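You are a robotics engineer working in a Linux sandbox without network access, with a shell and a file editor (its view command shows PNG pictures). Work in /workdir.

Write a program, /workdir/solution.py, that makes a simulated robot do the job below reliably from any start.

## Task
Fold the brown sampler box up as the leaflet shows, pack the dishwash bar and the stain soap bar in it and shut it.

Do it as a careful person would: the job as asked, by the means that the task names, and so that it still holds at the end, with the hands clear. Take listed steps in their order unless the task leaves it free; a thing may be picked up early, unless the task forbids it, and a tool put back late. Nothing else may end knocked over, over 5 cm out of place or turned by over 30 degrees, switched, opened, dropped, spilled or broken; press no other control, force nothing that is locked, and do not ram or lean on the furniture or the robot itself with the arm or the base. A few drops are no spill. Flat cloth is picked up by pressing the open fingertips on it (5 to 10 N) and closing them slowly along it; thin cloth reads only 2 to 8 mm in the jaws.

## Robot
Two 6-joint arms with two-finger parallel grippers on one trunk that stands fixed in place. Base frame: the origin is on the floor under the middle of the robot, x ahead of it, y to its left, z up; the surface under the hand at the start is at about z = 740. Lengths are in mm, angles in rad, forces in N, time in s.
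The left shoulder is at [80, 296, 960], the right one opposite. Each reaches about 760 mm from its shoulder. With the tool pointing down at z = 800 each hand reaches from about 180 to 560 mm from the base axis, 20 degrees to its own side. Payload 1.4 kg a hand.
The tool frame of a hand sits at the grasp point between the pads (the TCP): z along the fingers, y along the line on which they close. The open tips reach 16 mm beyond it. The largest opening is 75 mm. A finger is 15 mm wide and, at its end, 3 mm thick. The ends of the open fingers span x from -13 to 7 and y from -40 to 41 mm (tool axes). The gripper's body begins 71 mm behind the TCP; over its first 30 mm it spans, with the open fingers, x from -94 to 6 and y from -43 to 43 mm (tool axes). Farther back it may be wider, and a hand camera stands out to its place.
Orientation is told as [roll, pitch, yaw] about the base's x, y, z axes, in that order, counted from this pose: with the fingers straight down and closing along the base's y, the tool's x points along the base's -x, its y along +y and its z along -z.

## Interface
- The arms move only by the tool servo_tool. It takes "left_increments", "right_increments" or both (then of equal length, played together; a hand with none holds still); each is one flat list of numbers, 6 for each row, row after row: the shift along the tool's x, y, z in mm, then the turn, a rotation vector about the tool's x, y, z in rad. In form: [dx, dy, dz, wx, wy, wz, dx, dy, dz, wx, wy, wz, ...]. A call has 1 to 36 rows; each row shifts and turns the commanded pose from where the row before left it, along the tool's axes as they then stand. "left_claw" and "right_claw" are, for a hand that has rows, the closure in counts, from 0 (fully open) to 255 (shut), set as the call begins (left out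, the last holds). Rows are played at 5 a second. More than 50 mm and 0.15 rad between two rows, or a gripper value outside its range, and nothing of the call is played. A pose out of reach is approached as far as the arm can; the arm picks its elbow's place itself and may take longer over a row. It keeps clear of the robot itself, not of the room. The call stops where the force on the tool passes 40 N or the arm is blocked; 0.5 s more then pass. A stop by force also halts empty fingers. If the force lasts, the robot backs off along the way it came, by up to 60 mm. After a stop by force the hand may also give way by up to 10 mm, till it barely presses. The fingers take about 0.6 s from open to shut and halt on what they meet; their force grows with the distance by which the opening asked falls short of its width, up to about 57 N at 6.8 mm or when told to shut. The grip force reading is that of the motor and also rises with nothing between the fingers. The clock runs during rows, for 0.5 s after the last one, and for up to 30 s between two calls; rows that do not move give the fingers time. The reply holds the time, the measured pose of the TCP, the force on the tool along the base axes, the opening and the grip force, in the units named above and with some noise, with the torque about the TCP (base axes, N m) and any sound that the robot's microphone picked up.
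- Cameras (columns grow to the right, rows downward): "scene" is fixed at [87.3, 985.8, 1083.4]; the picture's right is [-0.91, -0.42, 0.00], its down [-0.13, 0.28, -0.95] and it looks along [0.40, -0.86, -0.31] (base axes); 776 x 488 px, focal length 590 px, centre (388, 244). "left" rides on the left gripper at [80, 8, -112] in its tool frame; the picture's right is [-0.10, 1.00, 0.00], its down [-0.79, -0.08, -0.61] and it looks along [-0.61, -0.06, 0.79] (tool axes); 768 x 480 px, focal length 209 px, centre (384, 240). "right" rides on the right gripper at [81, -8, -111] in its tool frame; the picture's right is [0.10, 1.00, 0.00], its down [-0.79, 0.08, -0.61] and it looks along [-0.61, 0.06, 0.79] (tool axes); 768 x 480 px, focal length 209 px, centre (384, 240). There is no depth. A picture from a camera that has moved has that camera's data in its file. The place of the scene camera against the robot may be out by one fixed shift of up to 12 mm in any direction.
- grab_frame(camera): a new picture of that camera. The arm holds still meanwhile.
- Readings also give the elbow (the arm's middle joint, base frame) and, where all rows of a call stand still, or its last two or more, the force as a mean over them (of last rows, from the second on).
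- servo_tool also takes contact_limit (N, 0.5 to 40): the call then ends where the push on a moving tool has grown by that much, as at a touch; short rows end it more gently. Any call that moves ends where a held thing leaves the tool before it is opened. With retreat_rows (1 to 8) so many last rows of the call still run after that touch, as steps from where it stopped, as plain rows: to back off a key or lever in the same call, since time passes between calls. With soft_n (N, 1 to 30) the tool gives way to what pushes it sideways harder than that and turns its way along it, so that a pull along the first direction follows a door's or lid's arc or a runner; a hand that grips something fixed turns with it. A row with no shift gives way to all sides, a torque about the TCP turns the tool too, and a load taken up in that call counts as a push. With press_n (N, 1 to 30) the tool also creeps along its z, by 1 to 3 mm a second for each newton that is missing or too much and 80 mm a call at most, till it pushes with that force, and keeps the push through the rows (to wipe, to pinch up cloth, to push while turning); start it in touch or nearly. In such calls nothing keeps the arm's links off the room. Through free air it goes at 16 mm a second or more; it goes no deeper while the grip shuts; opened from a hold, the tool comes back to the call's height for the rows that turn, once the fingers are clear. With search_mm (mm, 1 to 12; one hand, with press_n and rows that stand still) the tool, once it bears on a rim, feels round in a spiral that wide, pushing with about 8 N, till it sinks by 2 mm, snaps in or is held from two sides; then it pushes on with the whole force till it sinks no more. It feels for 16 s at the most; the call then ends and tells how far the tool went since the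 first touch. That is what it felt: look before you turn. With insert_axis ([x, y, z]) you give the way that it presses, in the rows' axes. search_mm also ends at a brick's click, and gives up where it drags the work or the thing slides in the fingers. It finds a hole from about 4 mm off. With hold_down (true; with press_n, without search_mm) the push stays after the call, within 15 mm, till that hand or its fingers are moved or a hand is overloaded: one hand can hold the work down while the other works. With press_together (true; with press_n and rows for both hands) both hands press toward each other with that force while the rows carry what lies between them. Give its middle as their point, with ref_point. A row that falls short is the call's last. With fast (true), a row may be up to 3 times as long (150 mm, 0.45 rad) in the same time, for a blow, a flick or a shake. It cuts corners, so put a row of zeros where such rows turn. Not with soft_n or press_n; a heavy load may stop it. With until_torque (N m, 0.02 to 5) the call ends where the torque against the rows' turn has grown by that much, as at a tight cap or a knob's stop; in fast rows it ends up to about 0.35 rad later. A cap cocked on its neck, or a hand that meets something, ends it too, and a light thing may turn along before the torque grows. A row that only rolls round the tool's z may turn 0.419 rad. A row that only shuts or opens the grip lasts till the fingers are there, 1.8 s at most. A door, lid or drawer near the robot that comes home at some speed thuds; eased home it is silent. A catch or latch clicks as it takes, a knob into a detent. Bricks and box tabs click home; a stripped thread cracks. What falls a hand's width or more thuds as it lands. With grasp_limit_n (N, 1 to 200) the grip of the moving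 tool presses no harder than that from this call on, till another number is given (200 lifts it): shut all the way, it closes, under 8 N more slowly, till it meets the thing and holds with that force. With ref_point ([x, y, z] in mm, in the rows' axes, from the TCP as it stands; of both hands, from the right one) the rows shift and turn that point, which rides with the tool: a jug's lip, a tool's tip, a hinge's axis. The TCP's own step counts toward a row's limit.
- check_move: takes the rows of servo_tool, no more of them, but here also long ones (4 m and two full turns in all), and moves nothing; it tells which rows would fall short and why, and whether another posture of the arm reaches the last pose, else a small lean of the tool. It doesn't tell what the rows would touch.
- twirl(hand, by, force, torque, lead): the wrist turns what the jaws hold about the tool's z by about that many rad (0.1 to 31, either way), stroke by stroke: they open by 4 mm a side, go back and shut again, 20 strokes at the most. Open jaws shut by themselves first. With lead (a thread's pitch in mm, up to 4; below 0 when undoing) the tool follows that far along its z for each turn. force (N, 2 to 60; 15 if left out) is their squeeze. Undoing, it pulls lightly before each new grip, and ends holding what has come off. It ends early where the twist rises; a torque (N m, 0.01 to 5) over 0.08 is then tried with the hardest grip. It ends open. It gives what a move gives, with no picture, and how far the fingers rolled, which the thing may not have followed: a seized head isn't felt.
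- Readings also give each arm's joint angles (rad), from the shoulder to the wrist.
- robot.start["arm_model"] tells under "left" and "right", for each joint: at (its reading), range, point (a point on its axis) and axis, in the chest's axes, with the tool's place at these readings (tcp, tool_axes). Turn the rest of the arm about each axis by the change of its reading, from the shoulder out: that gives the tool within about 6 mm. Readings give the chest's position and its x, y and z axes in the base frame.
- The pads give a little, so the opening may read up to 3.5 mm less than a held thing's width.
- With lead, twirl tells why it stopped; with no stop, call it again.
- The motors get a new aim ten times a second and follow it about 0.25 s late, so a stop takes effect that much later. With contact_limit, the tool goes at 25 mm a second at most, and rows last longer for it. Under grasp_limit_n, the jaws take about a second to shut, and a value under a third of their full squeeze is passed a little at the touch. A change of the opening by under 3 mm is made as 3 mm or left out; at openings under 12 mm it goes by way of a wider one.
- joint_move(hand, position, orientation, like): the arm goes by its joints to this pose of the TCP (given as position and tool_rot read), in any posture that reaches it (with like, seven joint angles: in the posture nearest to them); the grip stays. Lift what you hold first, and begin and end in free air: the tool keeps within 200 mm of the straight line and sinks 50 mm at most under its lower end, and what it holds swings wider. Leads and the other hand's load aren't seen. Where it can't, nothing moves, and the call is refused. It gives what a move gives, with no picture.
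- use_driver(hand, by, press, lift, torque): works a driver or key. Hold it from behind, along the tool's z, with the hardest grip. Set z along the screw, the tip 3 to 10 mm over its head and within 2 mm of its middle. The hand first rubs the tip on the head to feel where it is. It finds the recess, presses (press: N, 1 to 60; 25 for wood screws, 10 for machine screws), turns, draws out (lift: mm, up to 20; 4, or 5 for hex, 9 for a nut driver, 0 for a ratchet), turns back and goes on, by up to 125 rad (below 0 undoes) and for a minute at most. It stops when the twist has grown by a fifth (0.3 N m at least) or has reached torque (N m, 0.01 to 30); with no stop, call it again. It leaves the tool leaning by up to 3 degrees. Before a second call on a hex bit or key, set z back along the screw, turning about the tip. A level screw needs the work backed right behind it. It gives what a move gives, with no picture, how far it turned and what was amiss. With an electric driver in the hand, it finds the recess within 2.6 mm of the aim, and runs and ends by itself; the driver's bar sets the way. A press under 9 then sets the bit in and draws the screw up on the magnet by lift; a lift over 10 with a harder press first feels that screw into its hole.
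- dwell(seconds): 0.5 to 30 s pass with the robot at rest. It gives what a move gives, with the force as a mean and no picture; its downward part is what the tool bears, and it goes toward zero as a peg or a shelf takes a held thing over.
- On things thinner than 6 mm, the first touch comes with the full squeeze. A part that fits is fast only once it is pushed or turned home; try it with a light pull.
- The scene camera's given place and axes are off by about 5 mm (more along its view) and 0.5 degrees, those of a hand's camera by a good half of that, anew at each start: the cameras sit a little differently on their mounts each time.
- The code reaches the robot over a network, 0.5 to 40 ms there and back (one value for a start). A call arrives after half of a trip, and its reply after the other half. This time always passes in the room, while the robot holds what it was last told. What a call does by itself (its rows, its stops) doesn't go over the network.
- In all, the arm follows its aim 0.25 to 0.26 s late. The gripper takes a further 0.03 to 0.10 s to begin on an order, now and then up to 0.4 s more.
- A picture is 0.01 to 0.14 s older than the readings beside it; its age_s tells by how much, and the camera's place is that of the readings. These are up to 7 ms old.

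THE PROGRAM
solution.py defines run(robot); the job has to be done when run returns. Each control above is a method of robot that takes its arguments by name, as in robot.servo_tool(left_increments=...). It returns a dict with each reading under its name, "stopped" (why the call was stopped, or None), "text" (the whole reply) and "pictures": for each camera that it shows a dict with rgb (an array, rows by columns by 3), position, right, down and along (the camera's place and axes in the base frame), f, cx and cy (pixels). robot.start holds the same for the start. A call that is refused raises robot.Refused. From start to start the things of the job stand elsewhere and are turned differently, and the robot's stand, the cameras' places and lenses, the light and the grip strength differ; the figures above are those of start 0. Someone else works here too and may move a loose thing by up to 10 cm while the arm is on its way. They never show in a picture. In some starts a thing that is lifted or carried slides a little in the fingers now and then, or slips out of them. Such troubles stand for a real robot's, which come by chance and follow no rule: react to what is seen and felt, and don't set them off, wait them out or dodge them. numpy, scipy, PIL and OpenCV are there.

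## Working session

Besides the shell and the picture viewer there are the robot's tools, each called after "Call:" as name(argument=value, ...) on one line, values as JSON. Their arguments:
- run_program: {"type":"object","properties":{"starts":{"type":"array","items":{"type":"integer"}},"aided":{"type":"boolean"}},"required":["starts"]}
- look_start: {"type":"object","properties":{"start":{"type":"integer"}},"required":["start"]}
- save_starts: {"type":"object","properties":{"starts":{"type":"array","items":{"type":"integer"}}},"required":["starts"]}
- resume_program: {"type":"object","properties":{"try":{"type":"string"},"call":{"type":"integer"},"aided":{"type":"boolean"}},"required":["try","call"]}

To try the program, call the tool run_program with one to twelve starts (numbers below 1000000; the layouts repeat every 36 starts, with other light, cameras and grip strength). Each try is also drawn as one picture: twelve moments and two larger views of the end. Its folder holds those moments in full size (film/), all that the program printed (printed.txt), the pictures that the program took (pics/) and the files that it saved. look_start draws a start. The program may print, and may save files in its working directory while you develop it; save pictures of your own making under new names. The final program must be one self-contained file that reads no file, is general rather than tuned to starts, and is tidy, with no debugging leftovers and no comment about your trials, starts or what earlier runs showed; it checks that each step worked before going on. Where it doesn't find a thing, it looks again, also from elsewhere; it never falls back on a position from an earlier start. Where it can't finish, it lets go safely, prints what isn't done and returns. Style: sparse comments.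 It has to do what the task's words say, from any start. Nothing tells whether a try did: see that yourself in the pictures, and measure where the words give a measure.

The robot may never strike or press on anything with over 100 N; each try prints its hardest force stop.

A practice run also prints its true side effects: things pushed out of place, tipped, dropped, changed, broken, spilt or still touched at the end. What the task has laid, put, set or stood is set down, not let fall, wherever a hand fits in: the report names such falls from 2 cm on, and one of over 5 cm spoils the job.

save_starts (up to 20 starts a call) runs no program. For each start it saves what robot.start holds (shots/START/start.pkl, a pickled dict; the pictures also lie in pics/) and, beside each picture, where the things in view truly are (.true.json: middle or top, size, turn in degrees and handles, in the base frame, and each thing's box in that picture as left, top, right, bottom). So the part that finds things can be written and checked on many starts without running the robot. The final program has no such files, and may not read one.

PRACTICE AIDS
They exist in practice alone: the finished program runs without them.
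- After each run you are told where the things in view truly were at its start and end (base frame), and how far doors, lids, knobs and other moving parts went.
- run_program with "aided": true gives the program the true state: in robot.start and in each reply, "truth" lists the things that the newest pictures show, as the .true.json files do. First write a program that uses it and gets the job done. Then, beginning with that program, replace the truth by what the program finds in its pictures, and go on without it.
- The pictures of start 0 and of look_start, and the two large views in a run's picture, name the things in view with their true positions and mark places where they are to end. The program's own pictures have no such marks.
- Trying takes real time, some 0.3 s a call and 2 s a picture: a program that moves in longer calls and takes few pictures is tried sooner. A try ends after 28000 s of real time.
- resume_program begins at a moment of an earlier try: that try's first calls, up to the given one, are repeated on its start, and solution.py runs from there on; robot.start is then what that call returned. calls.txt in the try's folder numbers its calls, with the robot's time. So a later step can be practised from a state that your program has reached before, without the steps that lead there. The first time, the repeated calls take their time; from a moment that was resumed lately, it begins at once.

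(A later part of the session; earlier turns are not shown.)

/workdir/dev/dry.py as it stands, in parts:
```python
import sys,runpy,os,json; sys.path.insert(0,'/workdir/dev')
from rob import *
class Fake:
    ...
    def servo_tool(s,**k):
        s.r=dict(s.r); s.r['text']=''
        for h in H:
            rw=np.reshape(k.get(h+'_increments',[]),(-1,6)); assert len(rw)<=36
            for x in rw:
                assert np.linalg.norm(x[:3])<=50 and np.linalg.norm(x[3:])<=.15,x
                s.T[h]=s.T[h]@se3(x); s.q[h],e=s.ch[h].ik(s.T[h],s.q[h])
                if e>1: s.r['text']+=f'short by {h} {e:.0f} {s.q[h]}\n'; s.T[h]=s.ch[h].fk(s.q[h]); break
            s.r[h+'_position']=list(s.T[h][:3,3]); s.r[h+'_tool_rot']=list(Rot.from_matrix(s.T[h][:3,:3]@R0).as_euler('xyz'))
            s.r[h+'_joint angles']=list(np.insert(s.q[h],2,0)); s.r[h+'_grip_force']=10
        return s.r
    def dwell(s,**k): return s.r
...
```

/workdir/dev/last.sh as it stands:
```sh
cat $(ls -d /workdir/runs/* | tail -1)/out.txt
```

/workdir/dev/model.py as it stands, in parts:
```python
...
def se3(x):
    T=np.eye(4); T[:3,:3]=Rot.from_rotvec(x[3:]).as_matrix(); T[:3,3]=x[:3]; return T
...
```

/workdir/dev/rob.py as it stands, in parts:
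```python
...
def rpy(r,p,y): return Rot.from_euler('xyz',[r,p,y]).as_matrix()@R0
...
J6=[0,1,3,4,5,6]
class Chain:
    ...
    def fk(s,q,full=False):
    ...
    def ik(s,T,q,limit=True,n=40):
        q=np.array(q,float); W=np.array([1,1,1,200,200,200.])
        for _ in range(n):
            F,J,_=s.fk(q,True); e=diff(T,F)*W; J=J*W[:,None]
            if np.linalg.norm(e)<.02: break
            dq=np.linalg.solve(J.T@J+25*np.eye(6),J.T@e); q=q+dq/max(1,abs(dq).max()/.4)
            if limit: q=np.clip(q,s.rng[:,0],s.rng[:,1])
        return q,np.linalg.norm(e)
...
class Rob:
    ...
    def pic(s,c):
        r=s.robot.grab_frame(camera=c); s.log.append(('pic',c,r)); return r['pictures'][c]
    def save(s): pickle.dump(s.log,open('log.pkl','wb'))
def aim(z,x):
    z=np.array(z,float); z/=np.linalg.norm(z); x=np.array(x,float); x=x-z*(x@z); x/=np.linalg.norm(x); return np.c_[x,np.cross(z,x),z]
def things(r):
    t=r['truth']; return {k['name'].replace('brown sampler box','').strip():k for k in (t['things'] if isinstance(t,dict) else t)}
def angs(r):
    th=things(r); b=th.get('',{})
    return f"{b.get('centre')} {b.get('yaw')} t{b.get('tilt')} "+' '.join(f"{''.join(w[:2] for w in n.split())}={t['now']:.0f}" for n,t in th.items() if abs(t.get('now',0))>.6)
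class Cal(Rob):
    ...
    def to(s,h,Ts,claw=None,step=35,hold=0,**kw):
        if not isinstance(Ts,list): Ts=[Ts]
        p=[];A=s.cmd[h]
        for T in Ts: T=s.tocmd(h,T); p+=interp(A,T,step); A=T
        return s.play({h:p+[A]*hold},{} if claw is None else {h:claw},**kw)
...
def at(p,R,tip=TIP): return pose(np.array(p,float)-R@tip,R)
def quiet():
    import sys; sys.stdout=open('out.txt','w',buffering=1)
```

```bash
cd /workdir; cat > solution.py <<'E'
import sys; sys.path.insert(0,'/workdir/dev')
from rob import *
def run(robot):
    quiet()
    R=Cal(robot,pickle.load(open('/workdir/dev/par13.pkl','rb'))); h='left'
    def box():
        th=things(R.r); return se3(np.r_[th['']['centre'][:2],738,0,0,np.radians(th['']['yaw']+.2)])
    def rep(tag):
        print(tag,R.r[h+'_force'],R.r[h+'_gripper_width'],R.r[h+'_grip_force'],angs(R.r),R.r.get('sound',''))
    M=rpy(0,0,0); c=np.array([445,160,738])
    R.to(h,[at(c+[0,0,60],M),at(c+[0,0,10],M)],claw=0); R.to(h,at(c+[0,0,-4],M),step=6); rep('press')
    R.to(h,at(c+[-75,60,-4],M),step=12); rep('drag'); R.to(h,at(c+[-75,60,80],M))
    R.pic('scene'); R.r=robot.dwell(seconds=.5); B0=box()
    if not hasattr(robot,'ch'): pass
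    else:
        th=things(R.r); th['']['centre']=[377,151,741]
    out=np.array([1.,0,0]); hinge=np.array([86.5,0,0]); xh=[0,1,0]
    def lift(deg,F,press,hold=0,shift=0):
        B=box()
        def P(u,zz,deg,w):
            t=np.radians(deg); M=aim(out*np.sin(t)+[0,0,-np.cos(t)],xh)
            s=-np.sign(M[:,1]@out)
            return B@at(hinge-out*u+[0,0,zz],M,np.array([1,s*w/2,16]))
        R.to(h,P(10,80,-2,75),claw=0)
        R.to(h,P(10,10,-2,75),hold=1)
        R.to(h,P(10,-press,-2,75),step=6)
        R.to(h,P(10,-press,-2,75),hold=4,claw=255,grasp_limit_n=F); rep('shut')
        w=R.r[h+'_gripper_width']; u=10-(75-w)/2
        R.to(h,[P(u,-press,d,w+(shift-w)*d/deg*(shift>0)) for d in np.linspace(6,deg,int(deg/6))]); rep(f'roll {deg}')
        if hold:
            w=shift
            R.to(h,P(u,-press,deg,w),hold=4,grasp_limit_n=200,claw=255); rep('clamp')
            if hold>1: R.r=robot.dwell(seconds=hold); rep('held')
        R.to(h,P(u,-press+6,deg,w)); 
        R.to(h,P(u,-press+6,deg,75),step=10,hold=2,claw=0); rep('open')
        R.to(h,[P(u+40,30,deg,75),P(u+40,90,deg/2,75)]); rep('away')
    lift(30,14,9); lift(36,14,9); lift(36,14,9)
    lift(18,20,9,1,12); lift(18,20,9,20,12); lift(42,20,9,1,12); lift(60,20,9,1,12); lift(60,20,9,20,12)
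    R.r=robot.dwell(seconds=30); rep('dwell')
    R.pic('scene')
    R.save()
E
python3 dev/dry.py 13
```

```text
dry ok
```

Call:
run_program(starts=[13], aided=true)

```text
start 13: the program ran to its end; ended at 206 s after 79 calls; force stops 5, the hardest at 56 N; side effects: none; picture: runs/011_start13/film.png
truly, at the start (base frame, mm): brown sampler box middle [452.0, 91.0, 741.0], turned 4.0 degrees; dishwash bar middle [325.0, -253.0, 749.0], turned 169.0 degrees; brown sampler box inside top [452.0, 93.0, 743.0], turned 4.0 degrees; stain soap bar middle [450.0, -267.0, 749.0], turned 138.0 degrees; brown sampler box left lid wing middle [331.0, 302.0, 741.0], turned to 0.0 degrees (shut 90.0, open 0.0); brown sampler box inner wall middle [466.0, -84.0, 741.0], turned to 0.0 degrees (shut 90.0, open 0.0); brown sampler box left front ear middle [346.0, -25.0, 741.0], turned to -0.0 degrees (shut 90.0, open 0.0); brown sampler box lid flap middle [428.0, 407.0, 741.0], turned to 0.0 degrees (shut 90.0, open 0.0); brown sampler box wall top middle [463.0, -52.0, 741.0], turned to -0.0 degrees (shut 90.0, open 0.0); brown sampler box lid middle [436.0, 307.0, 741.0], turned to 0.0 degrees (shut 90.0, open 0.0); brown sampler box front wall middle [461.0, -20.0, 741.0], turned to -0.0 degrees (shut 90.0, open 0.0); brown sampler box left back ear middle [329.0, 189.0, 741.0], turned to 0.0 degrees (shut 90.0, open 0.0); brown sampler box left side middle [337.0, 82.0, 741.0], turned to -0.0 degrees (shut 90.0, open 0.0); brown sampler box back wall middle [444.0, 201.0, 741.0], turned to -0.0 degrees (shut 90.0, open 0.0); brown sampler box right lid wing middle [539.0, 318.0, 741.0], turned to 0.0 degrees (shut 90.0, open 0.0); brown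 sampler box right front ear middle [576.0, -7.0, 741.0], turned to -0.0 degrees (shut 90.0, open 0.0)
truly, at the end (base frame, mm): brown sampler box middle [418.0, 98.0, 741.0], turned -3.0 degrees; dishwash bar middle [325.0, -253.0, 749.0], turned 169.0 degrees; brown sampler box inside top [418.0, 99.0, 743.0], turned -3.0 degrees; stain soap bar middle [450.0, -267.0, 749.0], turned 138.0 degrees; brown sampler box right side middle [507.0, 93.0, 771.0], turned to 86.1 degrees (shut 90.0, open 0.0); brown sampler box right back ear middle [516.0, 200.0, 770.0], turned to -9.5 degrees (shut 90.0, open 0.0); brown sampler box right front ear middle [506.0, -14.0, 770.0], turned to -9.5 degrees (shut 90.0, open 0.0); brown sampler box back wall middle [423.0, 208.0, 742.0], turned to 0.1 degrees (shut 90.0, open 0.0); brown sampler box front wall middle [413.0, -13.0, 742.0], turned to 0.1 degrees (shut 90.0, open 0.0); brown sampler box wall top middle [412.0, -46.0, 742.0], turned to 0.1 degrees (shut 90.0, open 0.0); brown sampler box right lid wing middle [533.0, 312.0, 742.0], turned to 0.7 degrees (shut 90.0, open 0.0); brown sampler box left side middle [303.0, 103.0, 742.0], turned to 0.2 degrees (shut 90.0, open 0.0); brown sampler box inner wall middle [410.0, -77.0, 742.0], turned to -0.2 degrees (shut 90.0, open 0.0); brown sampler box lid middle [428.0, 314.0, 742.0], turned to -0.1 degrees (shut 90.0, open 0.0); box leaflet middle [769.0, 74.0, 873.0], turned -106.0 degrees; brown sampler box left back ear middle [308.0, 210.0, 742.0], turned to 1.0 degrees (shut 90.0, open 0.0)
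truly, parts that move: brown sampler box left lid wing turns from 90 (shut) to 0 (open) degrees: 0 at the start, 0 to 0.3 on the way, 0.3 at the end; brown sampler box inner wall turns from 90 (shut) to 0 (open) degrees: 0 at the start, -0.2 to 0 on the way, -0.2 at the end; brown sampler box left front ear turns from 90 (shut) to 0 (open) degrees: -0 at the start, -0 to 0.4 on the way, 0.2 at the end; brown sampler box lid flap turns from 90 (shut) to 0 (open) degrees: 0 at the start, 0 to 0 on the way, -0 at the end; brown sampler box wall top turns from 90 (shut) to 0 (open) degrees: -0 at the start, -0 to 0.3 on the way, 0.1 at the end; brown sampler box lid turns from 90 (shut) to 0 (open) degrees: 0 at the start, -1.1 to 0.3 on the way, -0.1 at the end; brown sampler box front wall turns from 90 (shut) to 0 (open) degrees: -0 at the start, -0 to 1.2 on the way, 0.1 at the end; brown sampler box left back ear turns from 90 (shut) to 0 (open) degrees: 0 at the start, 0 to 1 on the way, 1 at the end
```

```bash
sh /workdir/dev/last.sh
```

```text
press [-2.1, 1.7, 11.8] 74.9 0.0 [452.0, 91.0, 741.0] 4.0 t0  
drag [5.9, -7.1, 17.2] 74.5 0.0 [415.0, 131.0, 741.0] 6.0 t0  
shut [1.1, -3.0, 14.7] 0.0 19.8 [410.0, 133.0, 741.0] 6.0 t0  
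roll 30 [-3.0, -1.1, 12.4] 0.0 20.8 [410.0, 133.0, 741.0] 6.0 t0  
open [-7.6, 1.7, 6.5] 74.6 0.1 [409.0, 132.0, 741.0] 6.0 t0  
away [-6.2, 3.1, -0.1] 74.9 0.1 [406.0, 132.0, 741.0] 6.0 t0  
unreachable left [520.  143.4 832.7] 12.4 [ 0.4  1.3  0.3  1.5  1.5 -1.1]
shut [-1.9, -0.4, 14.7] 53.0 13.4 [404.0, 132.0, 741.0] 6.0 t0 risi=2 
roll 36 [-3.4, 0.8, 15.5] 53.0 13.7 [406.0, 135.0, 741.0] 6.0 t0 risi=39 
open [-7.9, 3.4, 6.1] 74.6 0.0 [408.0, 135.0, 741.0] 6.0 t0 risi=14 
away [-4.8, 2.8, 0.9] 74.8 0.2 [404.0, 135.0, 742.0] 6.0 t0 risi=14 
shut [1.2, -1.8, 14.3] 54.8 9.7 [404.0, 134.0, 741.0] 5.0 t0 risi=15 riliwi=1 
roll 36 [-4.7, 1.0, 14.6] 52.9 7.8 [406.0, 134.0, 741.0] 5.0 t0 risi=54 riliwi=1 
open [-3.5, 0.9, 6.3] 74.8 0.1 [408.0, 134.0, 741.0] 5.0 t0 risi=24 riliwi=1 
away [-5.9, 3.1, -0.3] 75.0 0.1 [407.0, 134.0, 741.0] 5.0 t0 risi=24 riliwi=1 
unreachable left [521.2 143.4 832.7] 13.2 [ 0.4  1.3  0.2  1.5  1.5 -1.1]
shut [-4.9, 1.0, 17.1] 45.7 16.7 [407.0, 134.0, 741.0] 5.0 t0 risi=30 riliwi=1 
roll 18 [-3.4, -0.2, 27.1] 45.1 16.0 [407.0, 134.0, 741.0] 5.0 t0 risi=54 riliwi=1 
STOP stopped in row 1 (left hand): the held thing left the tool; the commanded pose is now the measured one
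clamp [-0.4, 0.6, -2.2] 2.8 14.4 [429.0, 138.0, 742.0] 4.0 t1 risi=109 riliwi=1 
open [-9.8, 2.6, 4.9] 74.6 0.1 [417.0, 136.0, 741.0] 4.0 t0 risi=56 riliwi=1 
away [-5.5, 2.9, 0.5] 74.8 0.1 [416.0, 136.0, 741.0] 4.0 t0 risi=56 riliwi=1 
unreachable left [530.3 143.4 832.7] 30.9 [ 0.4  1.2  0.5  1.4  1.5 -1.1]
shut [4.0, -2.4, 13.2] 2.3 32.1 [429.0, 136.0, 741.0] 5.0 t0 risi=86 riliwi=1 
STOP stopped in row 4 (left hand): the force on the tool passed its limit at 49 N (the readings are from after the stop); the commanded pose is now the measured one
roll 18 [-8.8, 4.6, 2.6] 2.4 32.4 [431.0, 136.0, 741.0] 5.0 t0 risi=103 riliwi=1 
clamp [-10.8, 1.8, 22.1] 2.4 32.5 [439.0, 134.0, 741.0] 4.0 t0 risi=104 lesi=1 riliwi=1 
held [-7.7, -0.1, 20.2] 2.3 32.6 [441.0, 135.0, 741.0] 4.0 t0 risi=105 lesi=1 riliwi=1 
open [-11.4, 2.7, 11.0] 75.0 0.0 [442.0, 135.0, 741.0] 4.0 t0 risi=58 riliwi=1 lesi=1 
away [-7.4, 3.3, 0.7] 75.0 0.1 [441.0, 135.0, 741.0] 4.0 t0 risi=58 lesi=1 riliwi=1 
unreachable left [555.3 142.4 832.7] 26.2 [ 0.4  1.4  0.2  1.5  1.5 -1.1]
unreachable left [555.3 142.4 762.7] 20.8 [ 0.4  1.4  0.4  1.3  1.5 -1.1]
unreachable left [555.3 142.4 743.7] 21.2 [ 0.4  1.4  0.4  1.3  1.5 -1.1]
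unreachable left [555.3 142.4 743.7] 21.2 [ 0.4  1.4  0.4  1.3  1.5 -1.1]
shut [-0.9, -2.6, 16.6] 25.3 16.9 [446.0, 136.0, 741.0] 4.0 t0 risi=88 lesi=1 riliwi=1 
STOP stopped in row 5 (left hand): the force on the tool passed its limit at 56 N (the readings are from after the stop); the commanded pose is now the measured one
roll 42 [-0.9, -2.1, 13.8] 22.7 1.0 [450.0, 137.0, 741.0] 4.0 t0 risi=97 lesi=1 riliwi=1 
STOP stopped in row 6 (left hand): the force on the tool passed its limit at 48 N (the readings are from after the stop); the commanded pose is now the measured one
clamp [-8.3, 4.1, 13.2] 2.5 60.1 [447.0, 136.0, 741.0] 1.0 t0 risi=127 rifrea=-4 frwa=1 lesi=1 riliwi=1 
open [-4.1, 1.3, 2.7] 74.6 0.0 [469.0, 130.0, 742.0] 3.0 t0 risi=68 ribaea=-1 rifrea=-1 riliwi=1 lesi=1 
away [-6.4, 3.3, 0.9] 74.8 0.1 [459.0, 132.0, 741.0] 3.0 t0 risi=68 ribaea=-1 rifrea=-1 lesi=1 riliwi=1 
unreachable left [573.4 137.4 832.7] 34.1 [ 0.4  1.2  0.5  1.3  1.5 -1.1]
unreachable left [573.4 137.4 762.7] 39.1 [ 0.4  1.4  0.4  1.3  1.5 -1.1]
unreachable left [573.4 137.4 743.7] 35.9 [ 0.4  1.4  0.5  1.2  1.5 -1.1]
unreachable left [573.4 137.4 743.7] 35.3 [ 0.4  1.4  0.6  1.2  1.5 -1.1]
shut [-1.0, -1.3, 16.5] 51.4 1.9 [461.0, 132.0, 741.0] 3.0 t0 risi=80 ribaea=-1 rifrea=-1 lesi=1 riliwi=1 
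unreachable left [569.1 137.2 747.4] 4.0 [ 0.4  1.6  0.1  1.4  1.6 -1.1]
STOP stopped in row 6 (left hand): the force on the tool passed its limit at 52 N (the readings are from after the stop); the commanded pose is now the measured one
roll 60 [-6.7, -1.0, 14.1] 37.6 2.3 [467.0, 132.0, 741.0] 3.0 t0 risi=104 ribaea=-1 rifrea=-1 lesi=1 riliwi=1 
clamp [-3.7, 0.8, 16.9] 2.5 59.8 [466.0, 127.0, 741.0] 1.0 t0 risi=145 ribaea=-23 rifrea=-23 lesi=1 riliwi=1 
open [-2.8, -1.1, 2.6] 74.2 0.0 [467.0, 123.0, 741.0] 0.0 t0 risi=79 ribaea=-6 rifrea=-6 riliwi=1 
away [-5.9, 2.8, 1.4] 74.6 0.1 [439.0, 113.0, 742.0] -1.0 t0 risi=78 ribaea=-6 rifrea=-6 lesi=1 lebaea=1 
unreachable left [553.5 110.4 832.7] 27.5 [ 0.4  1.5  0.   1.5  1.5 -1.1]
unreachable left [553.5 110.4 762.7] 28.7 [ 0.4  1.4  0.4  1.3  1.5 -1.1]
unreachable left [553.5 110.4 743.7] 28.5 [ 0.4  1.4  0.4  1.3  1.5 -1.1]
unreachable left [553.5 110.4 743.7] 28.5 [ 0.4  1.4  0.4  1.3  1.5 -1.1]
shut [1.9, -4.1, 16.5] 33.1 15.3 [446.0, 114.0, 741.0] -1.0 t0 risi=91 ribaea=-6 rifrea=-6 lebaea=1 
STOP stopped in row 7 (left hand): the force on the tool passed its limit at 53 N (the readings are from after the stop); the commanded pose is now the measured one
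roll 60 [-5.0, -3.5, 17.7] 29.4 1.4 [454.0, 115.0, 741.0] -1.0 t0 risi=112 ribaea=-6 rifrea=-6 lebaea=1 
clamp [-9.8, 8.6, 26.0] 2.8 60.7 [450.0, 111.0, 741.0] -3.0 t0 risi=145 ribaea=-23 rifrea=-23 
held [-4.3, 3.8, 23.2] 2.5 59.6 [451.0, 110.0, 741.0] -4.0 t0 risi=145 ribaea=-24 rifrea=-24 
open [-1.1, -1.2, 5.6] 74.2 0.0 [451.0, 109.0, 741.0] -3.0 t0 risi=86 ribaea=-10 rifrea=-10 
away [-5.9, 3.3, 1.2] 74.8 0.1 [418.0, 98.0, 741.0] -3.0 t0 risi=86 ribaea=-10 rifrea=-10 riliwi=1 lebaea=1 
dwell [-1.8, 1.3, -0.8] 74.8 0.0 [418.0, 98.0, 741.0] -3.0 t0 risi=86 ribaea=-10 rifrea=-10 riliwi=1 lebaea=1 
```

```bash
cd /workdir; python3 - <<'E'
import sys; sys.path.insert(0,'dev')
from rob import *
L=pickle.load(open('runs/011_start13/log.pkl','rb')); ch=Chain(L[0][2],'left')
np.set_printoptions(precision=2)
for i,(k,a,r) in enumerate(L):
    if k!='move' or r['left_grip_force']<1 and r['left_position'][2]<800: continue
    th=things(r); q=np.array(r['left_joint angles'])[J6]; qc,_=ch.ik(a['left'],q); T,J,_=ch.fk(q,True)
    tau=J[:3].T@np.array(r['left_force'])*1e-3+J[3:].T@np.array(r['left_torque'])
    if i>8: print(i,th['right side']['now'],r['left_force'],r['left_torque'],r['left_gripper_width'],'dq',np.degrees(q-qc),'tau',tau)
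E
```

```text
9 0.0 [1.1, -3.0, 14.7] [-0.02, -0.11, 0.03] 0.0 dq [ 0.04 -0.86 -0.98  1.13  1.99  0.38] tau [ 1.14 -6.97 -3.77 -0.1   0.23  0.03]
10 0.0 [-3.0, -1.1, 12.4] [-0.06, -0.03, -0.18] 0.0 dq [ 0.09 -0.72 -0.76  0.94  2.34 -1.25] tau [ 1.06 -4.88 -2.17 -0.44  0.65 -0.27]
11 0.0 [4.2, -4.3, 1.5] [0.08, -0.05, -0.03] 0.0 dq [ 0.21 -0.03 -0.25 -0.95  2.34 -0.95] tau [ 1.33 -1.84 -2.64 -1.31 -0.27 -0.25]
13 0.1 [-6.2, 3.1, -0.1] [0.0, -0.06, 0.0] 74.9 dq [ 0.18 -0.19 -0.03 -2.84  0.89  0.06] tau [-0.5   0.71  2.13  1.56  0.14  0.26]
14 0.1 [-4.0, 0.8, 1.7] [0.0, -0.08, 0.06] 74.9 dq [ 0.04 -1.15  2.39 -1.83  0.57  0.57] tau [ 0.19 -0.38  0.32  0.92 -0.04  0.23]
17 2.1 [-1.9, -0.4, 14.7] [-0.17, 0.26, 0.05] 53.0 dq [-0.04 -0.64 -1.27  1.73  1.09 -0.05] tau [ 0.42 -6.37 -2.51  1.11  0.11  0.16]
18 39.2 [-3.4, 0.8, 15.5] [-0.22, 0.51, 0.06] 53.0 dq [ 0.23 -1.18 -0.5   2.38  2.54 -0.49] tau [ 0.09 -5.93 -2.37 -0.19  1.02 -0.15]
19 40.1 [-0.2, -2.7, 7.1] [-0.12, 0.27, 0.03] 52.9 dq [ 0.23 -0.36 -0.21  0.12  2.95 -0.59] tau [ 1.23 -3.24 -2.11 -0.63  0.05 -0.11]
21 14.0 [-4.8, 2.8, 0.9] [0.04, -0.07, 0.01] 74.8 dq [ 0.15 -0.25  0.34 -3.15  1.22  0.01] tau [-0.47  0.13  1.42  1.19  0.26  0.18]
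22 14.0 [10.0, -4.3, -1.8] [0.03, -0.06, 0.05] 74.8 dq [ 0.04 -0.25  1.6  -1.03  0.39  0.66] tau [ 0.44 -0.64 -1.98 -2.71 -0.02 -0.38]
25 14.8 [1.2, -1.8, 14.3] [-0.14, 0.25, 0.05] 54.8 dq [-0.11 -0.89 -0.75  1.74  1.08 -0.23] tau [ 0.61 -6.81 -3.33  0.3   0.12  0.03]
26 53.7 [-4.7, 1.0, 14.6] [-0.31, 0.65, -0.07] 52.9 dq [ 0.14 -1.22 -0.27  1.79  2.07 -0.31] tau [ 0.32 -5.18 -1.59  0.17  0.72 -0.15]
27 55.0 [2.3, -3.2, 4.9] [0.07, 0.3, 0.02] 51.4 dq [ 0.26 -0.45  0.14 -0.36  2.59 -0.64] tau [ 1.08 -2.58 -2.33 -0.81 -0.03 -0.26]
29 23.6 [-5.9, 3.1, -0.3] [0.01, -0.05, -0.03] 75.0 dq [ 0.07 -0.71  0.72 -3.22  1.26  0.04] tau [-0.4   0.76  2.11  1.49  0.12  0.21]
30 23.6 [4.2, -2.2, -2.7] [0.02, -0.07, 0.08] 75.0 dq [ 0.04 -1.47  4.   -1.2   0.48  0.55] tau [ 0.31  0.61 -0.41 -1.26 -0.12 -0.1 ]
33 29.6 [-4.9, 1.0, 17.1] [-0.18, 0.27, 0.0] 45.7 dq [ 0.07 -0.6  -1.68  2.48  0.94  0.04] tau [ 0.28 -6.82 -2.12  2.01  0.2   0.25]
34 53.9 [-3.4, -0.2, 27.1] [-0.58, 0.72, 0.13] 45.1 dq [-0.14 -1.67 -1.23 -0.92  2.84 -0.52] tau [  0.49 -11.58  -5.55  -0.15   0.9    0.01]
35 108.7 [-0.4, 0.6, -2.2] [-0.06, 0.07, -0.04] 2.8 dq [ 0.15 -1.67 -0.6   0.97  3.64 -0.81] tau [-0.17  1.15  0.8   0.25 -0.19  0.02]
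36 109.2 [3.6, -1.7, 8.1] [0.02, 0.14, -0.06] 2.8 dq [-0.02 -0.9   0.08 -0.2   2.67 -0.8 ] tau [ 0.28 -4.29 -3.3  -1.04  0.46 -0.33]
38 56.1 [-5.5, 2.9, 0.5] [-0.02, -0.08, 0.0] 74.8 dq [ 0.05 -0.75  0.63 -3.17  1.56  0.46] tau [-0.44  0.35  1.57  1.38  0.13  0.23]
39 56.1 [-2.0, 1.3, 1.1] [-0.03, -0.09, 0.1] 74.8 dq [-0.02 -0.43  0.06 -2.9   1.29  1.33] tau [-0.42 -0.33  0.15  0.49  0.12  0.18]
42 85.8 [4.0, -2.4, 13.2] [-0.21, 0.09, -0.06] 2.3 dq [ 0.07 -1.1  -0.41  3.64  0.5   0.69] tau [ 0.58 -7.08 -3.85 -0.48  0.16 -0.19]
43 102.8 [-8.8, 4.6, 2.6] [-0.1, 0.34, -0.06] 2.4 dq [ 0.12 -2.   -4.72  4.73 -0.14  0.6 ] tau [-0.76  0.78  2.84  2.44  0.14  0.29]
44 104.3 [-10.8, 1.8, 22.1] [-0.63, 0.31, -0.13] 2.4 dq [ 0.23 -0.8  -0.99  4.33  0.66  0.6 ] tau [ 0.91 -8.09 -1.69  1.95  0.34  0.23]
45 105.3 [-2.2, -3.8, 12.6] [-0.14, 0.33, -0.02] 2.3 dq [ 0.24 -0.07 -0.87  3.14  1.06  0.49] tau [ 2.12 -5.56 -2.73  0.02 -0.14 -0.04]
47 58.5 [-7.4, 3.3, 0.7] [0.0, -0.09, -0.02] 75.0 dq [ 0.14  0.05 -0.22 -3.89  0.97 -0.25] tau [-0.4   0.46  1.84  1.82  0.14  0.29]
48 58.5 [-7.5, 3.0, 0.7] [0.04, -0.06, 0.08] 75.0 dq [ 0.08 -0.98  2.06 -2.63  0.68  0.45] tau [-0.43  0.7   1.45  1.91  0.11  0.4 ]
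51 88.0 [-0.9, -2.6, 16.6] [0.03, 0.48, 0.01] 25.3 dq [ 0.29  1.19 -5.16  5.81 -0.39  0.56] tau [ 1.35 -7.39 -3.04  1.14 -0.03  0.13]
52 96.9 [-0.9, -2.1, 13.8] [-0.04, 0.33, 0.05] 22.7 dq [ -4.88  10.22 -46.55  57.54 -14.63   1.29] tau [ 1.17 -6.81 -3.57 -0.18  0.28 -0.06]
53 127.1 [-8.3, 4.1, 13.2] [-0.82, 1.99, -0.52] 2.5 dq [ 0.45 -3.3   0.03  0.36  0.38 -1.34] tau [-0.13 -3.35  0.88  1.49 -0.14 -0.05]
54 127.9 [-9.3, 3.3, 15.3] [-0.62, 1.85, -0.32] 2.4 dq [ 0.11 -0.31 -0.29  0.83  0.5  -1.51] tau [ 0.18 -3.96  0.8   1.53  0.2  -0.1 ]
56 67.7 [-6.4, 3.3, 0.9] [0.06, -0.1, -0.06] 74.8 dq [ 0.07 -1.55  2.75 -6.24  1.73  0.65] tau [-0.55  0.21  1.74  1.47  0.34  0.16]
57 67.7 [-2.2, 0.5, 2.5] [0.07, -0.1, 0.0] 74.8 dq [-0.16 -3.91  6.75 -6.48  0.81  1.79] tau [ 0.07 -1.   -0.17  0.47  0.15  0.08]
60 80.4 [-1.0, -1.3, 16.5] [-0.12, 0.33, 0.01] 51.4 dq [-0.01 -2.38  1.81  0.99  0.14  1.82] tau [ 0.75 -7.46 -3.19  0.94  0.11  0.1 ]
61 103.7 [-6.7, -1.0, 14.1] [-0.07, 0.26, 0.04] 37.6 dq [ -6.88   0.45 -44.55  82.84 -18.89   7.58] tau [ 1.49 -5.74 -1.78  1.03  0.33  0.14]
62 144.9 [-3.7, 0.8, 16.9] [-0.17, 2.03, 0.32] 2.5 dq [-0.01 -2.3   0.14  4.52  1.62  0.47] tau [-0.12 -5.58 -1.34 -0.21  0.98 -0.42]
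63 144.4 [1.3, -2.1, 4.6] [0.12, 1.53, 0.56] 2.5 dq [-0.11 -1.62 -0.03  3.78  1.23  0.36] tau [ 0.25 -1.28 -0.61  0.42 -0.01 -0.14]
65 78.0 [-5.9, 2.8, 1.4] [0.05, -0.1, -0.05] 74.6 dq [-0.87  1.48 -3.66  0.66 -1.52 -0.52] tau [-0.36 -0.12  1.41  1.22  0.34  0.13]
66 78.0 [-3.2, 0.5, 1.8] [0.04, -0.1, 0.08] 74.6 dq [-0.54  3.12 -6.08  1.54 -0.59  0.26] tau [ 0.25 -0.56  0.11  0.67  0.02  0.21]
69 90.7 [1.9, -4.1, 16.5] [0.1, 0.43, 0.12] 33.1 dq [-0.32  0.53 -4.01  4.44 -1.2  -0.02] tau [ 1.47 -8.14 -3.92  0.23 -0.04  0.11]
70 111.6 [-5.0, -3.5, 17.7] [0.01, 0.63, 0.04] 29.4 dq [ -5.9   -3.85 -39.3   71.28 -16.72   6.39] tau [ 2.74 -8.29 -4.08 -0.22  0.21 -0.13]
71 144.7 [-9.8, 8.6, 26.0] [-1.06, 3.0, -1.07] 2.8 dq [ 0.17 -2.65  2.18  2.06 -0.05 -0.42] tau [-1.14 -7.51  0.08 -0.16  0.83 -0.43]
72 144.5 [3.6, -3.1, 9.5] [0.12, 2.16, 0.4] 2.5 dq [ 0.18 -1.85  1.5   2.12 -0.04 -0.31] tau [ 0.38 -3.63 -2.28 -0.18 -0.19 -0.35]
74 86.1 [-5.9, 3.3, 1.2] [0.02, -0.11, -0.04] 74.8 dq [-1.07  2.17 -2.54  1.44 -2.82 -0.82] tau [-0.42  0.09  1.63  1.3   0.31  0.17]
```

```bash
cd /workdir; ls; ls dev runs; cat dev/model.py; cat dev/rob.py
```

```text
dev
pics
runs
shots
solution.py
start0
dev:
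__pycache__
avg.py
cal.pkl
cal1.py
cal2.py
cal3.py
dry.py
geo.py
grip.py
last.sh
leaf.png
model.py
par13.pkl
reach.py
rect.py
rob.py
sheet0.png
sheet1.png
sheet2.png
tab.py
v.png

runs:
003_start0
004_start13
005_start13
006_start13
007_start13
008_start13
009_start13
010_start13
011_start13
import numpy as np, cv2
from scipy.spatial.transform import Rotation as Rot
HALF=1.5
def mirror(p): return [(-u,v) for u,v in p][::-1]
def flip(p): return [(u,-v) for u,v in p][::-1]
def sym(p): return p+mirror(p)
EAR=[(90,78.2),(143.7,78.2),(143.7,118),(134.5,138.5),(90,138.5)]
WING=[(82,143.5),(86,144),(92,146.2),(103,152.3),(115.5,165.3),(124.5,180),(133.3,202),(133.3,268.5),(82,288)]
SIDE=[(86.5,-78.2),(145,-78.2),(145,78.2),(86.5,78.2)]
PANELS={
 'base':(None,None,None,sym([(86.5,-81.5),(86.5,81.5)])),
 'sideR':('base',(86.5,0),(0,-1),SIDE),
 'sideL':('base',(-86.5,0),(0,1),mirror(SIDE)),
 'bearR':('sideR',(0,78.2),(1,0),EAR),
 'bearL':('sideL',(0,78.2),(1,0),mirror(EAR)),
 'fearR':('sideR',(0,-78.2),(-1,0),flip(EAR)),
 'fearL':('sideL',(0,-78.2),(-1,0),flip(mirror(EAR))),
 'front':('base',(0,-81.5),(-1,0),sym([(88,-139.7),(88,-81.5)])),
 'top':('front',(0,-139.7),(-1,0),sym([(85,-146.4),(85,-139.7)])),
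 'inner':('top',(0,-146.4),(-1,0),sym([(30,-203.5),(32,-207),(63,-207),(65,-203.5),(82,-203.5),(85,-146.4)])),
 'back':('base',(0,81.5),(1,0),sym([(88,81.5),(88,139.5)])),
 'lid':('back',(0,139.5),(1,0),sym([(82,139.5),(82,292.6)])),
 'wingR':('lid',(82,0),(0,-1),WING),
 'wingL':('lid',(-82,0),(0,1),mirror(WING)),
 'flap':('lid',(0,292.6),(1,0),sym([(79.5,292.6),(66.7,342.8)])),
}
NAMES=list(PANELS)
def frames(ang):
    F={}
    for n,(par,piv,ax,_) in PANELS.items():
        if par is None: F[n]=np.eye(4); continue
        T=np.eye(4); T[:3,:3]=Rot.from_rotvec(np.r_[ax,0]*np.radians(ang.get(n,0.))).as_matrix()
        q=np.r_[piv,0]; T[:3,3]=q-T[:3,:3]@q
        F[n]=F[par]@T
    return F
def inside(poly,q):
    poly=np.asarray(poly,float); a=poly; b=np.roll(poly,-1,0)
    x=q[:,0,None]; y=q[:,1,None]
    c=((a[:,1]>y)!=(b[:,1]>y))&(x<(b[:,0]-a[:,0])*(y-a[:,1])/(b[:,1]-a[:,1]+1e-12)+a[:,0])
    return c.sum(1)%2==1
def outline(step=6):
    P=[];N=[]
    for n,(_,_,_,poly) in PANELS.items():
        poly=np.array(poly,float)
        for a,b in zip(poly,np.roll(poly,-1,0)):
            L=np.linalg.norm(b-a); k=max(1,int(L/step)); t=(b-a)/L
            if L<5: continue
            for s in (np.arange(k)+.5)/k: P.append(a+(b-a)*s); N.append([t[1],-t[0]])
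    P=np.array(P);N=np.array(N)
    free=np.ones(len(P),bool)
    for n,(_,_,_,poly) in PANELS.items(): free&=~inside(poly,P+3*N)
    return P[free],N[free]
def cardness(rgb):
    f=cv2.GaussianBlur(rgb.astype('f4'),(0,0),.7)
    return (f[...,0]-f[...,1])/(f.sum(2)+40)
def cam_of(p):
    R=np.array([p['right'],p['down'],p['along']],float).T
    U,_,Vt=np.linalg.svd(R); T=np.eye(4); T[:3,:3]=U@Vt; T[:3,3]=p['position']; return T
def proj(p,Q): return Q[:,:2]/Q[:,2:]*p['f']+[p['cx']-.5,p['cy']-.5]
def samp(im,xy): 
    return cv2.remap(im,xy[...,0].astype('f4'),xy[...,1].astype('f4'),cv2.INTER_LINEAR,borderMode=cv2.BORDER_REPLICATE)
def se3(x):
    T=np.eye(4); T[:3,:3]=Rot.from_rotvec(x[3:]).as_matrix(); T[:3,3]=x[:3]; return T
def app(T,P): return P@T[:3,:3].T+T[:3,3]
def fit_flat(p,T,radii=(30,24,16,10,6,4,3,3)):
    """T: box->camera"""
    P,N=outline(); c=cardness(p['rgb']); H,W=c.shape
    lum=cv2.GaussianBlur(p['rgb'].astype('f4').mean(2),(0,0),.7)
    T0=T.copy(); x=np.zeros(6); sg=np.array([15,15,15,.08,.08,.08])
    for rad in radii:
        T=se3(x)@T0; eye=np.linalg.inv(T)[:3,3]
        z=np.where(((eye[:2]-P)*N).sum(1)>0,-HALF,HALF)
        P3=np.c_[P,z]; Q=app(T,P3); ok=Q[:,2]>30
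        a=proj(p,Q); t=proj(p,app(T,P3+np.c_[-N[:,1],N[:,0],0*z]))-a; t/=np.linalg.norm(t,axis=1)[:,None]
        n=np.c_[t[:,1],-t[:,0]]; n*=np.sign(((proj(p,app(T,P3+np.c_[N,0*z]))-a)*n).sum(1))[:,None]
        ok&=(a[:,0]>3)&(a[:,0]<W-4)&(a[:,1]>3)&(a[:,1]<H-4)
        s=np.arange(-rad-2,rad+2.1,.5)
        xy=a[:,None]+s[None,:,None]*n[:,None]
        v=sum(samp(c,xy+k*t[:,None]) for k in (-2,0,2))/3; l=samp(lum,xy)
        g=v[:,:-4]-v[:,4:]; g[np.minimum(l[:,4:],999)<45]=0; sc=s[2:-2]
        k=np.clip(np.argmax(g*np.exp(-.5*(sc/(1.5*rad))**2),1),1,len(sc)-2); i=np.arange(len(k))
        d=sc[k]+.25*np.clip((g[i,k-1]-g[i,k+1])/(g[i,k-1]-2*g[i,k]+g[i,k+1]-1e-9),-2,2)
        ok&=g[i,k]>.025
        tg=(a+d[:,None]*n)[ok]; no=n[ok]; Pk=P3[ok]
        for it in range(4):
            f=lambda x:((proj(p,app(se3(x)@T0,Pk))-tg)*no).sum(1)
            r=f(x); J=np.array([(f(x+e*1e-3)-r)/1e-3 for e in np.diag(sg)]).T
            w=1/(1+(r/(rad/4))**2)/(rad/3)**2
            x=x-sg*np.linalg.solve(J.T@(J*w[:,None])+np.eye(6),J.T@(w*r)+x/sg)
    return se3(x)@T0,int((abs(r)<1).sum()),float(np.median(abs(r)))
def box_truth(things):
    th={t['name']:t for t in things}; b=th['brown sampler box']; y=np.radians(b['yaw'])
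    T=se3(np.r_[b['centre'][:2],741.5,0,0,y]); return T
import pickle, numpy as np
from model import *
np.set_printoptions(precision=1,suppress=True,linewidth=200)
R0=np.diag([-1.,1.,-1.])
H=('left','right')
def pose(p,R):
    T=np.eye(4); T[:3,:3]=R; T[:3,3]=p; return T
def rpy(r,p,y): return Rot.from_euler('xyz',[r,p,y]).as_matrix()@R0
def read(r,h): return pose(r[h+'_position'],rpy(*r[h+'_tool_rot']))
def rv(R): return Rot.from_matrix(R).as_rotvec()
def diff(A,B): return np.r_[A[:3,3]-B[:3,3],rv(A[:3,:3]@B[:3,:3].T)]
J6=[0,1,3,4,5,6]
class Chain:
    def __init__(s,start,h):
        m=start['arm_model'][h]; C=pose(start['chest position'],np.array(start['chest axes']).T)
        s.at=np.array(m['at'])[J6]; s.rng=np.array(m['range'])[J6]
        s.pt=app(C,np.array(m['point'])[J6]); s.ax=np.array(m['axis'])[J6]@C[:3,:3].T; s.ax/=np.linalg.norm(s.ax,axis=1)[:,None]
        s.T0=C@pose(m['tcp'],Rot.from_matrix(np.array(m['tool_axes']).T).as_matrix())
        s.K=[np.cross(np.eye(3),a) for a in s.ax]
    def fk(s,q,full=False):
        R=np.eye(3); t=np.zeros(3); P=[];A=[]
        for i in range(6):
            P.append(R@s.pt[i]+t); A.append(R@s.ax[i]); d=q[i]-s.at[i]
            Ri=np.eye(3)+np.sin(d)*s.K[i]+(1-np.cos(d))*s.K[i]@s.K[i]
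            t=t+R@(s.pt[i]-Ri@s.pt[i]); R=R@Ri
        T=pose(t,R)@s.T0
        if not full: return T
        P=np.array(P);A=np.array(A)
        return T,np.r_[np.cross(A,T[:3,3]-P).T,A.T],P
    def ik(s,T,q,limit=True,n=40):
        q=np.array(q,float); W=np.array([1,1,1,200,200,200.])
        for _ in range(n):
            F,J,_=s.fk(q,True); e=diff(T,F)*W; J=J*W[:,None]
            if np.linalg.norm(e)<.02: break
            dq=np.linalg.solve(J.T@J+25*np.eye(6),J.T@e); q=q+dq/max(1,abs(dq).max()/.4)
            if limit: q=np.clip(q,s.rng[:,0],s.rng[:,1])
        return q,np.linalg.norm(e)
def interp(A,B,step,turn=.12,n=0):
    w=rv(A[:3,:3].T@B[:3,:3]); d=B[:3,3]-A[:3,3]
    n=n or int(max(1,np.ceil(np.linalg.norm(d)/step),np.ceil(np.linalg.norm(w)/turn)))
    return [pose(A[:3,3]+d*k/n,A[:3,:3]@Rot.from_rotvec(w*k/n).as_matrix()) for k in range(1,n+1)]
def rows(A,path):
    out=[]
    for B in path:
        out+=list(A[:3,:3].T@(B[:3,3]-A[:3,3]))+list(rv(A[:3,:3].T@B[:3,:3])); A=B
    return [float(x) for x in out]
class Rob:
    def __init__(s,robot):
        s.robot=robot; s.r=robot.start; s.log=[('start',None,robot.start)]
        s.cmd={h:read(s.r,h) for h in H}
    def q(s,h): return np.array(s.r[h+'_joint angles'])[J6]
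    def play(s,paths,claws={},**kw):
        n=max(map(len,paths.values())); paths={h:p+[p[-1]]*(n-len(p)) for h,p in paths.items()}
        for k in range(0,n,36):
            a={h+'_increments':rows(s.cmd[h],p[k:k+36]) for h,p in paths.items()}
            a.update({h+'_claw':c for h,c in claws.items()})
            s.r=s.robot.servo_tool(**a,**kw)
            for h,p in paths.items(): s.cmd[h]=p[k:k+36][-1]
            s.log.append(('move',dict(s.cmd),s.r))
            if s.r['stopped']:
                print('STOP',s.r['stopped'])
                for h in H: s.cmd[h]=read(s.r,h)
                break
            if 'short by' in s.r['text']:
                print('SHORT',[l for l in s.r['text'].split('\n') if 'short by' in l])
                for h in paths: s.cmd[h]=read(s.r,h)
        return s.r
    def go(s,h,T,claw=None,step=35,hold=0,**kw):
        p=interp(s.cmd[h],T,step)
        return s.play({h:p+[T]*hold},{} if claw is None else {h:claw},**kw)
    def pic(s,c):
        r=s.robot.grab_frame(camera=c); s.log.append(('pic',c,r)); return r['pictures'][c]
    def save(s): pickle.dump(s.log,open('log.pkl','wb'))
def aim(z,x):
    z=np.array(z,float); z/=np.linalg.norm(z); x=np.array(x,float); x=x-z*(x@z); x/=np.linalg.norm(x); return np.c_[x,np.cross(z,x),z]
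def things(r):
    t=r['truth']; return {k['name'].replace('brown sampler box','').strip():k for k in (t['things'] if isinstance(t,dict) else t)}
def angs(r):
    th=things(r); b=th.get('',{})
    return f"{b.get('centre')} {b.get('yaw')} t{b.get('tilt')} "+' '.join(f"{''.join(w[:2] for w in n.split())}={t['now']:.0f}" for n,t in th.items() if abs(t.get('now',0))>.6)
class Cal(Rob):
    def __init__(s,robot,par,st0=None):
        super().__init__(robot); s.ch={h:Chain(st0 or robot.start,h) for h in H}; s.par=par
    def base(s,h):
        x=s.par[h]; c=s.ch[h].pt[0]
        return pose(c,np.eye(3))@se3(x[12:18]*[4,4,4,.01,.01,.01])@pose(-c,np.eye(3))
    def true(s,h): return s.base(h)@s.ch[h].fk(s.q(h)+s.par[h][:6]*.03)
    def tocmd(s,h,T):
        ch=s.ch[h]; o=s.par[h][:6]*.03
        q,e=ch.ik(np.linalg.inv(s.base(h))@T,s.q(h)+o,n=100)
        if e>1: print('unreachable',h,T[:3,3],round(e,1),q)
        return ch.fk(q-o)
    def to(s,h,Ts,claw=None,step=35,hold=0,**kw):
        if not isinstance(Ts,list): Ts=[Ts]
        p=[];A=s.cmd[h]
        for T in Ts: T=s.tocmd(h,T); p+=interp(A,T,step); A=T
        return s.play({h:p+[A]*hold},{} if claw is None else {h:claw},**kw)
TIP=np.array([1,0,16.])
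def at(p,R,tip=TIP): return pose(np.array(p,float)-R@tip,R)
def quiet():
    import sys; sys.stdout=open('out.txt','w',buffering=1)
```

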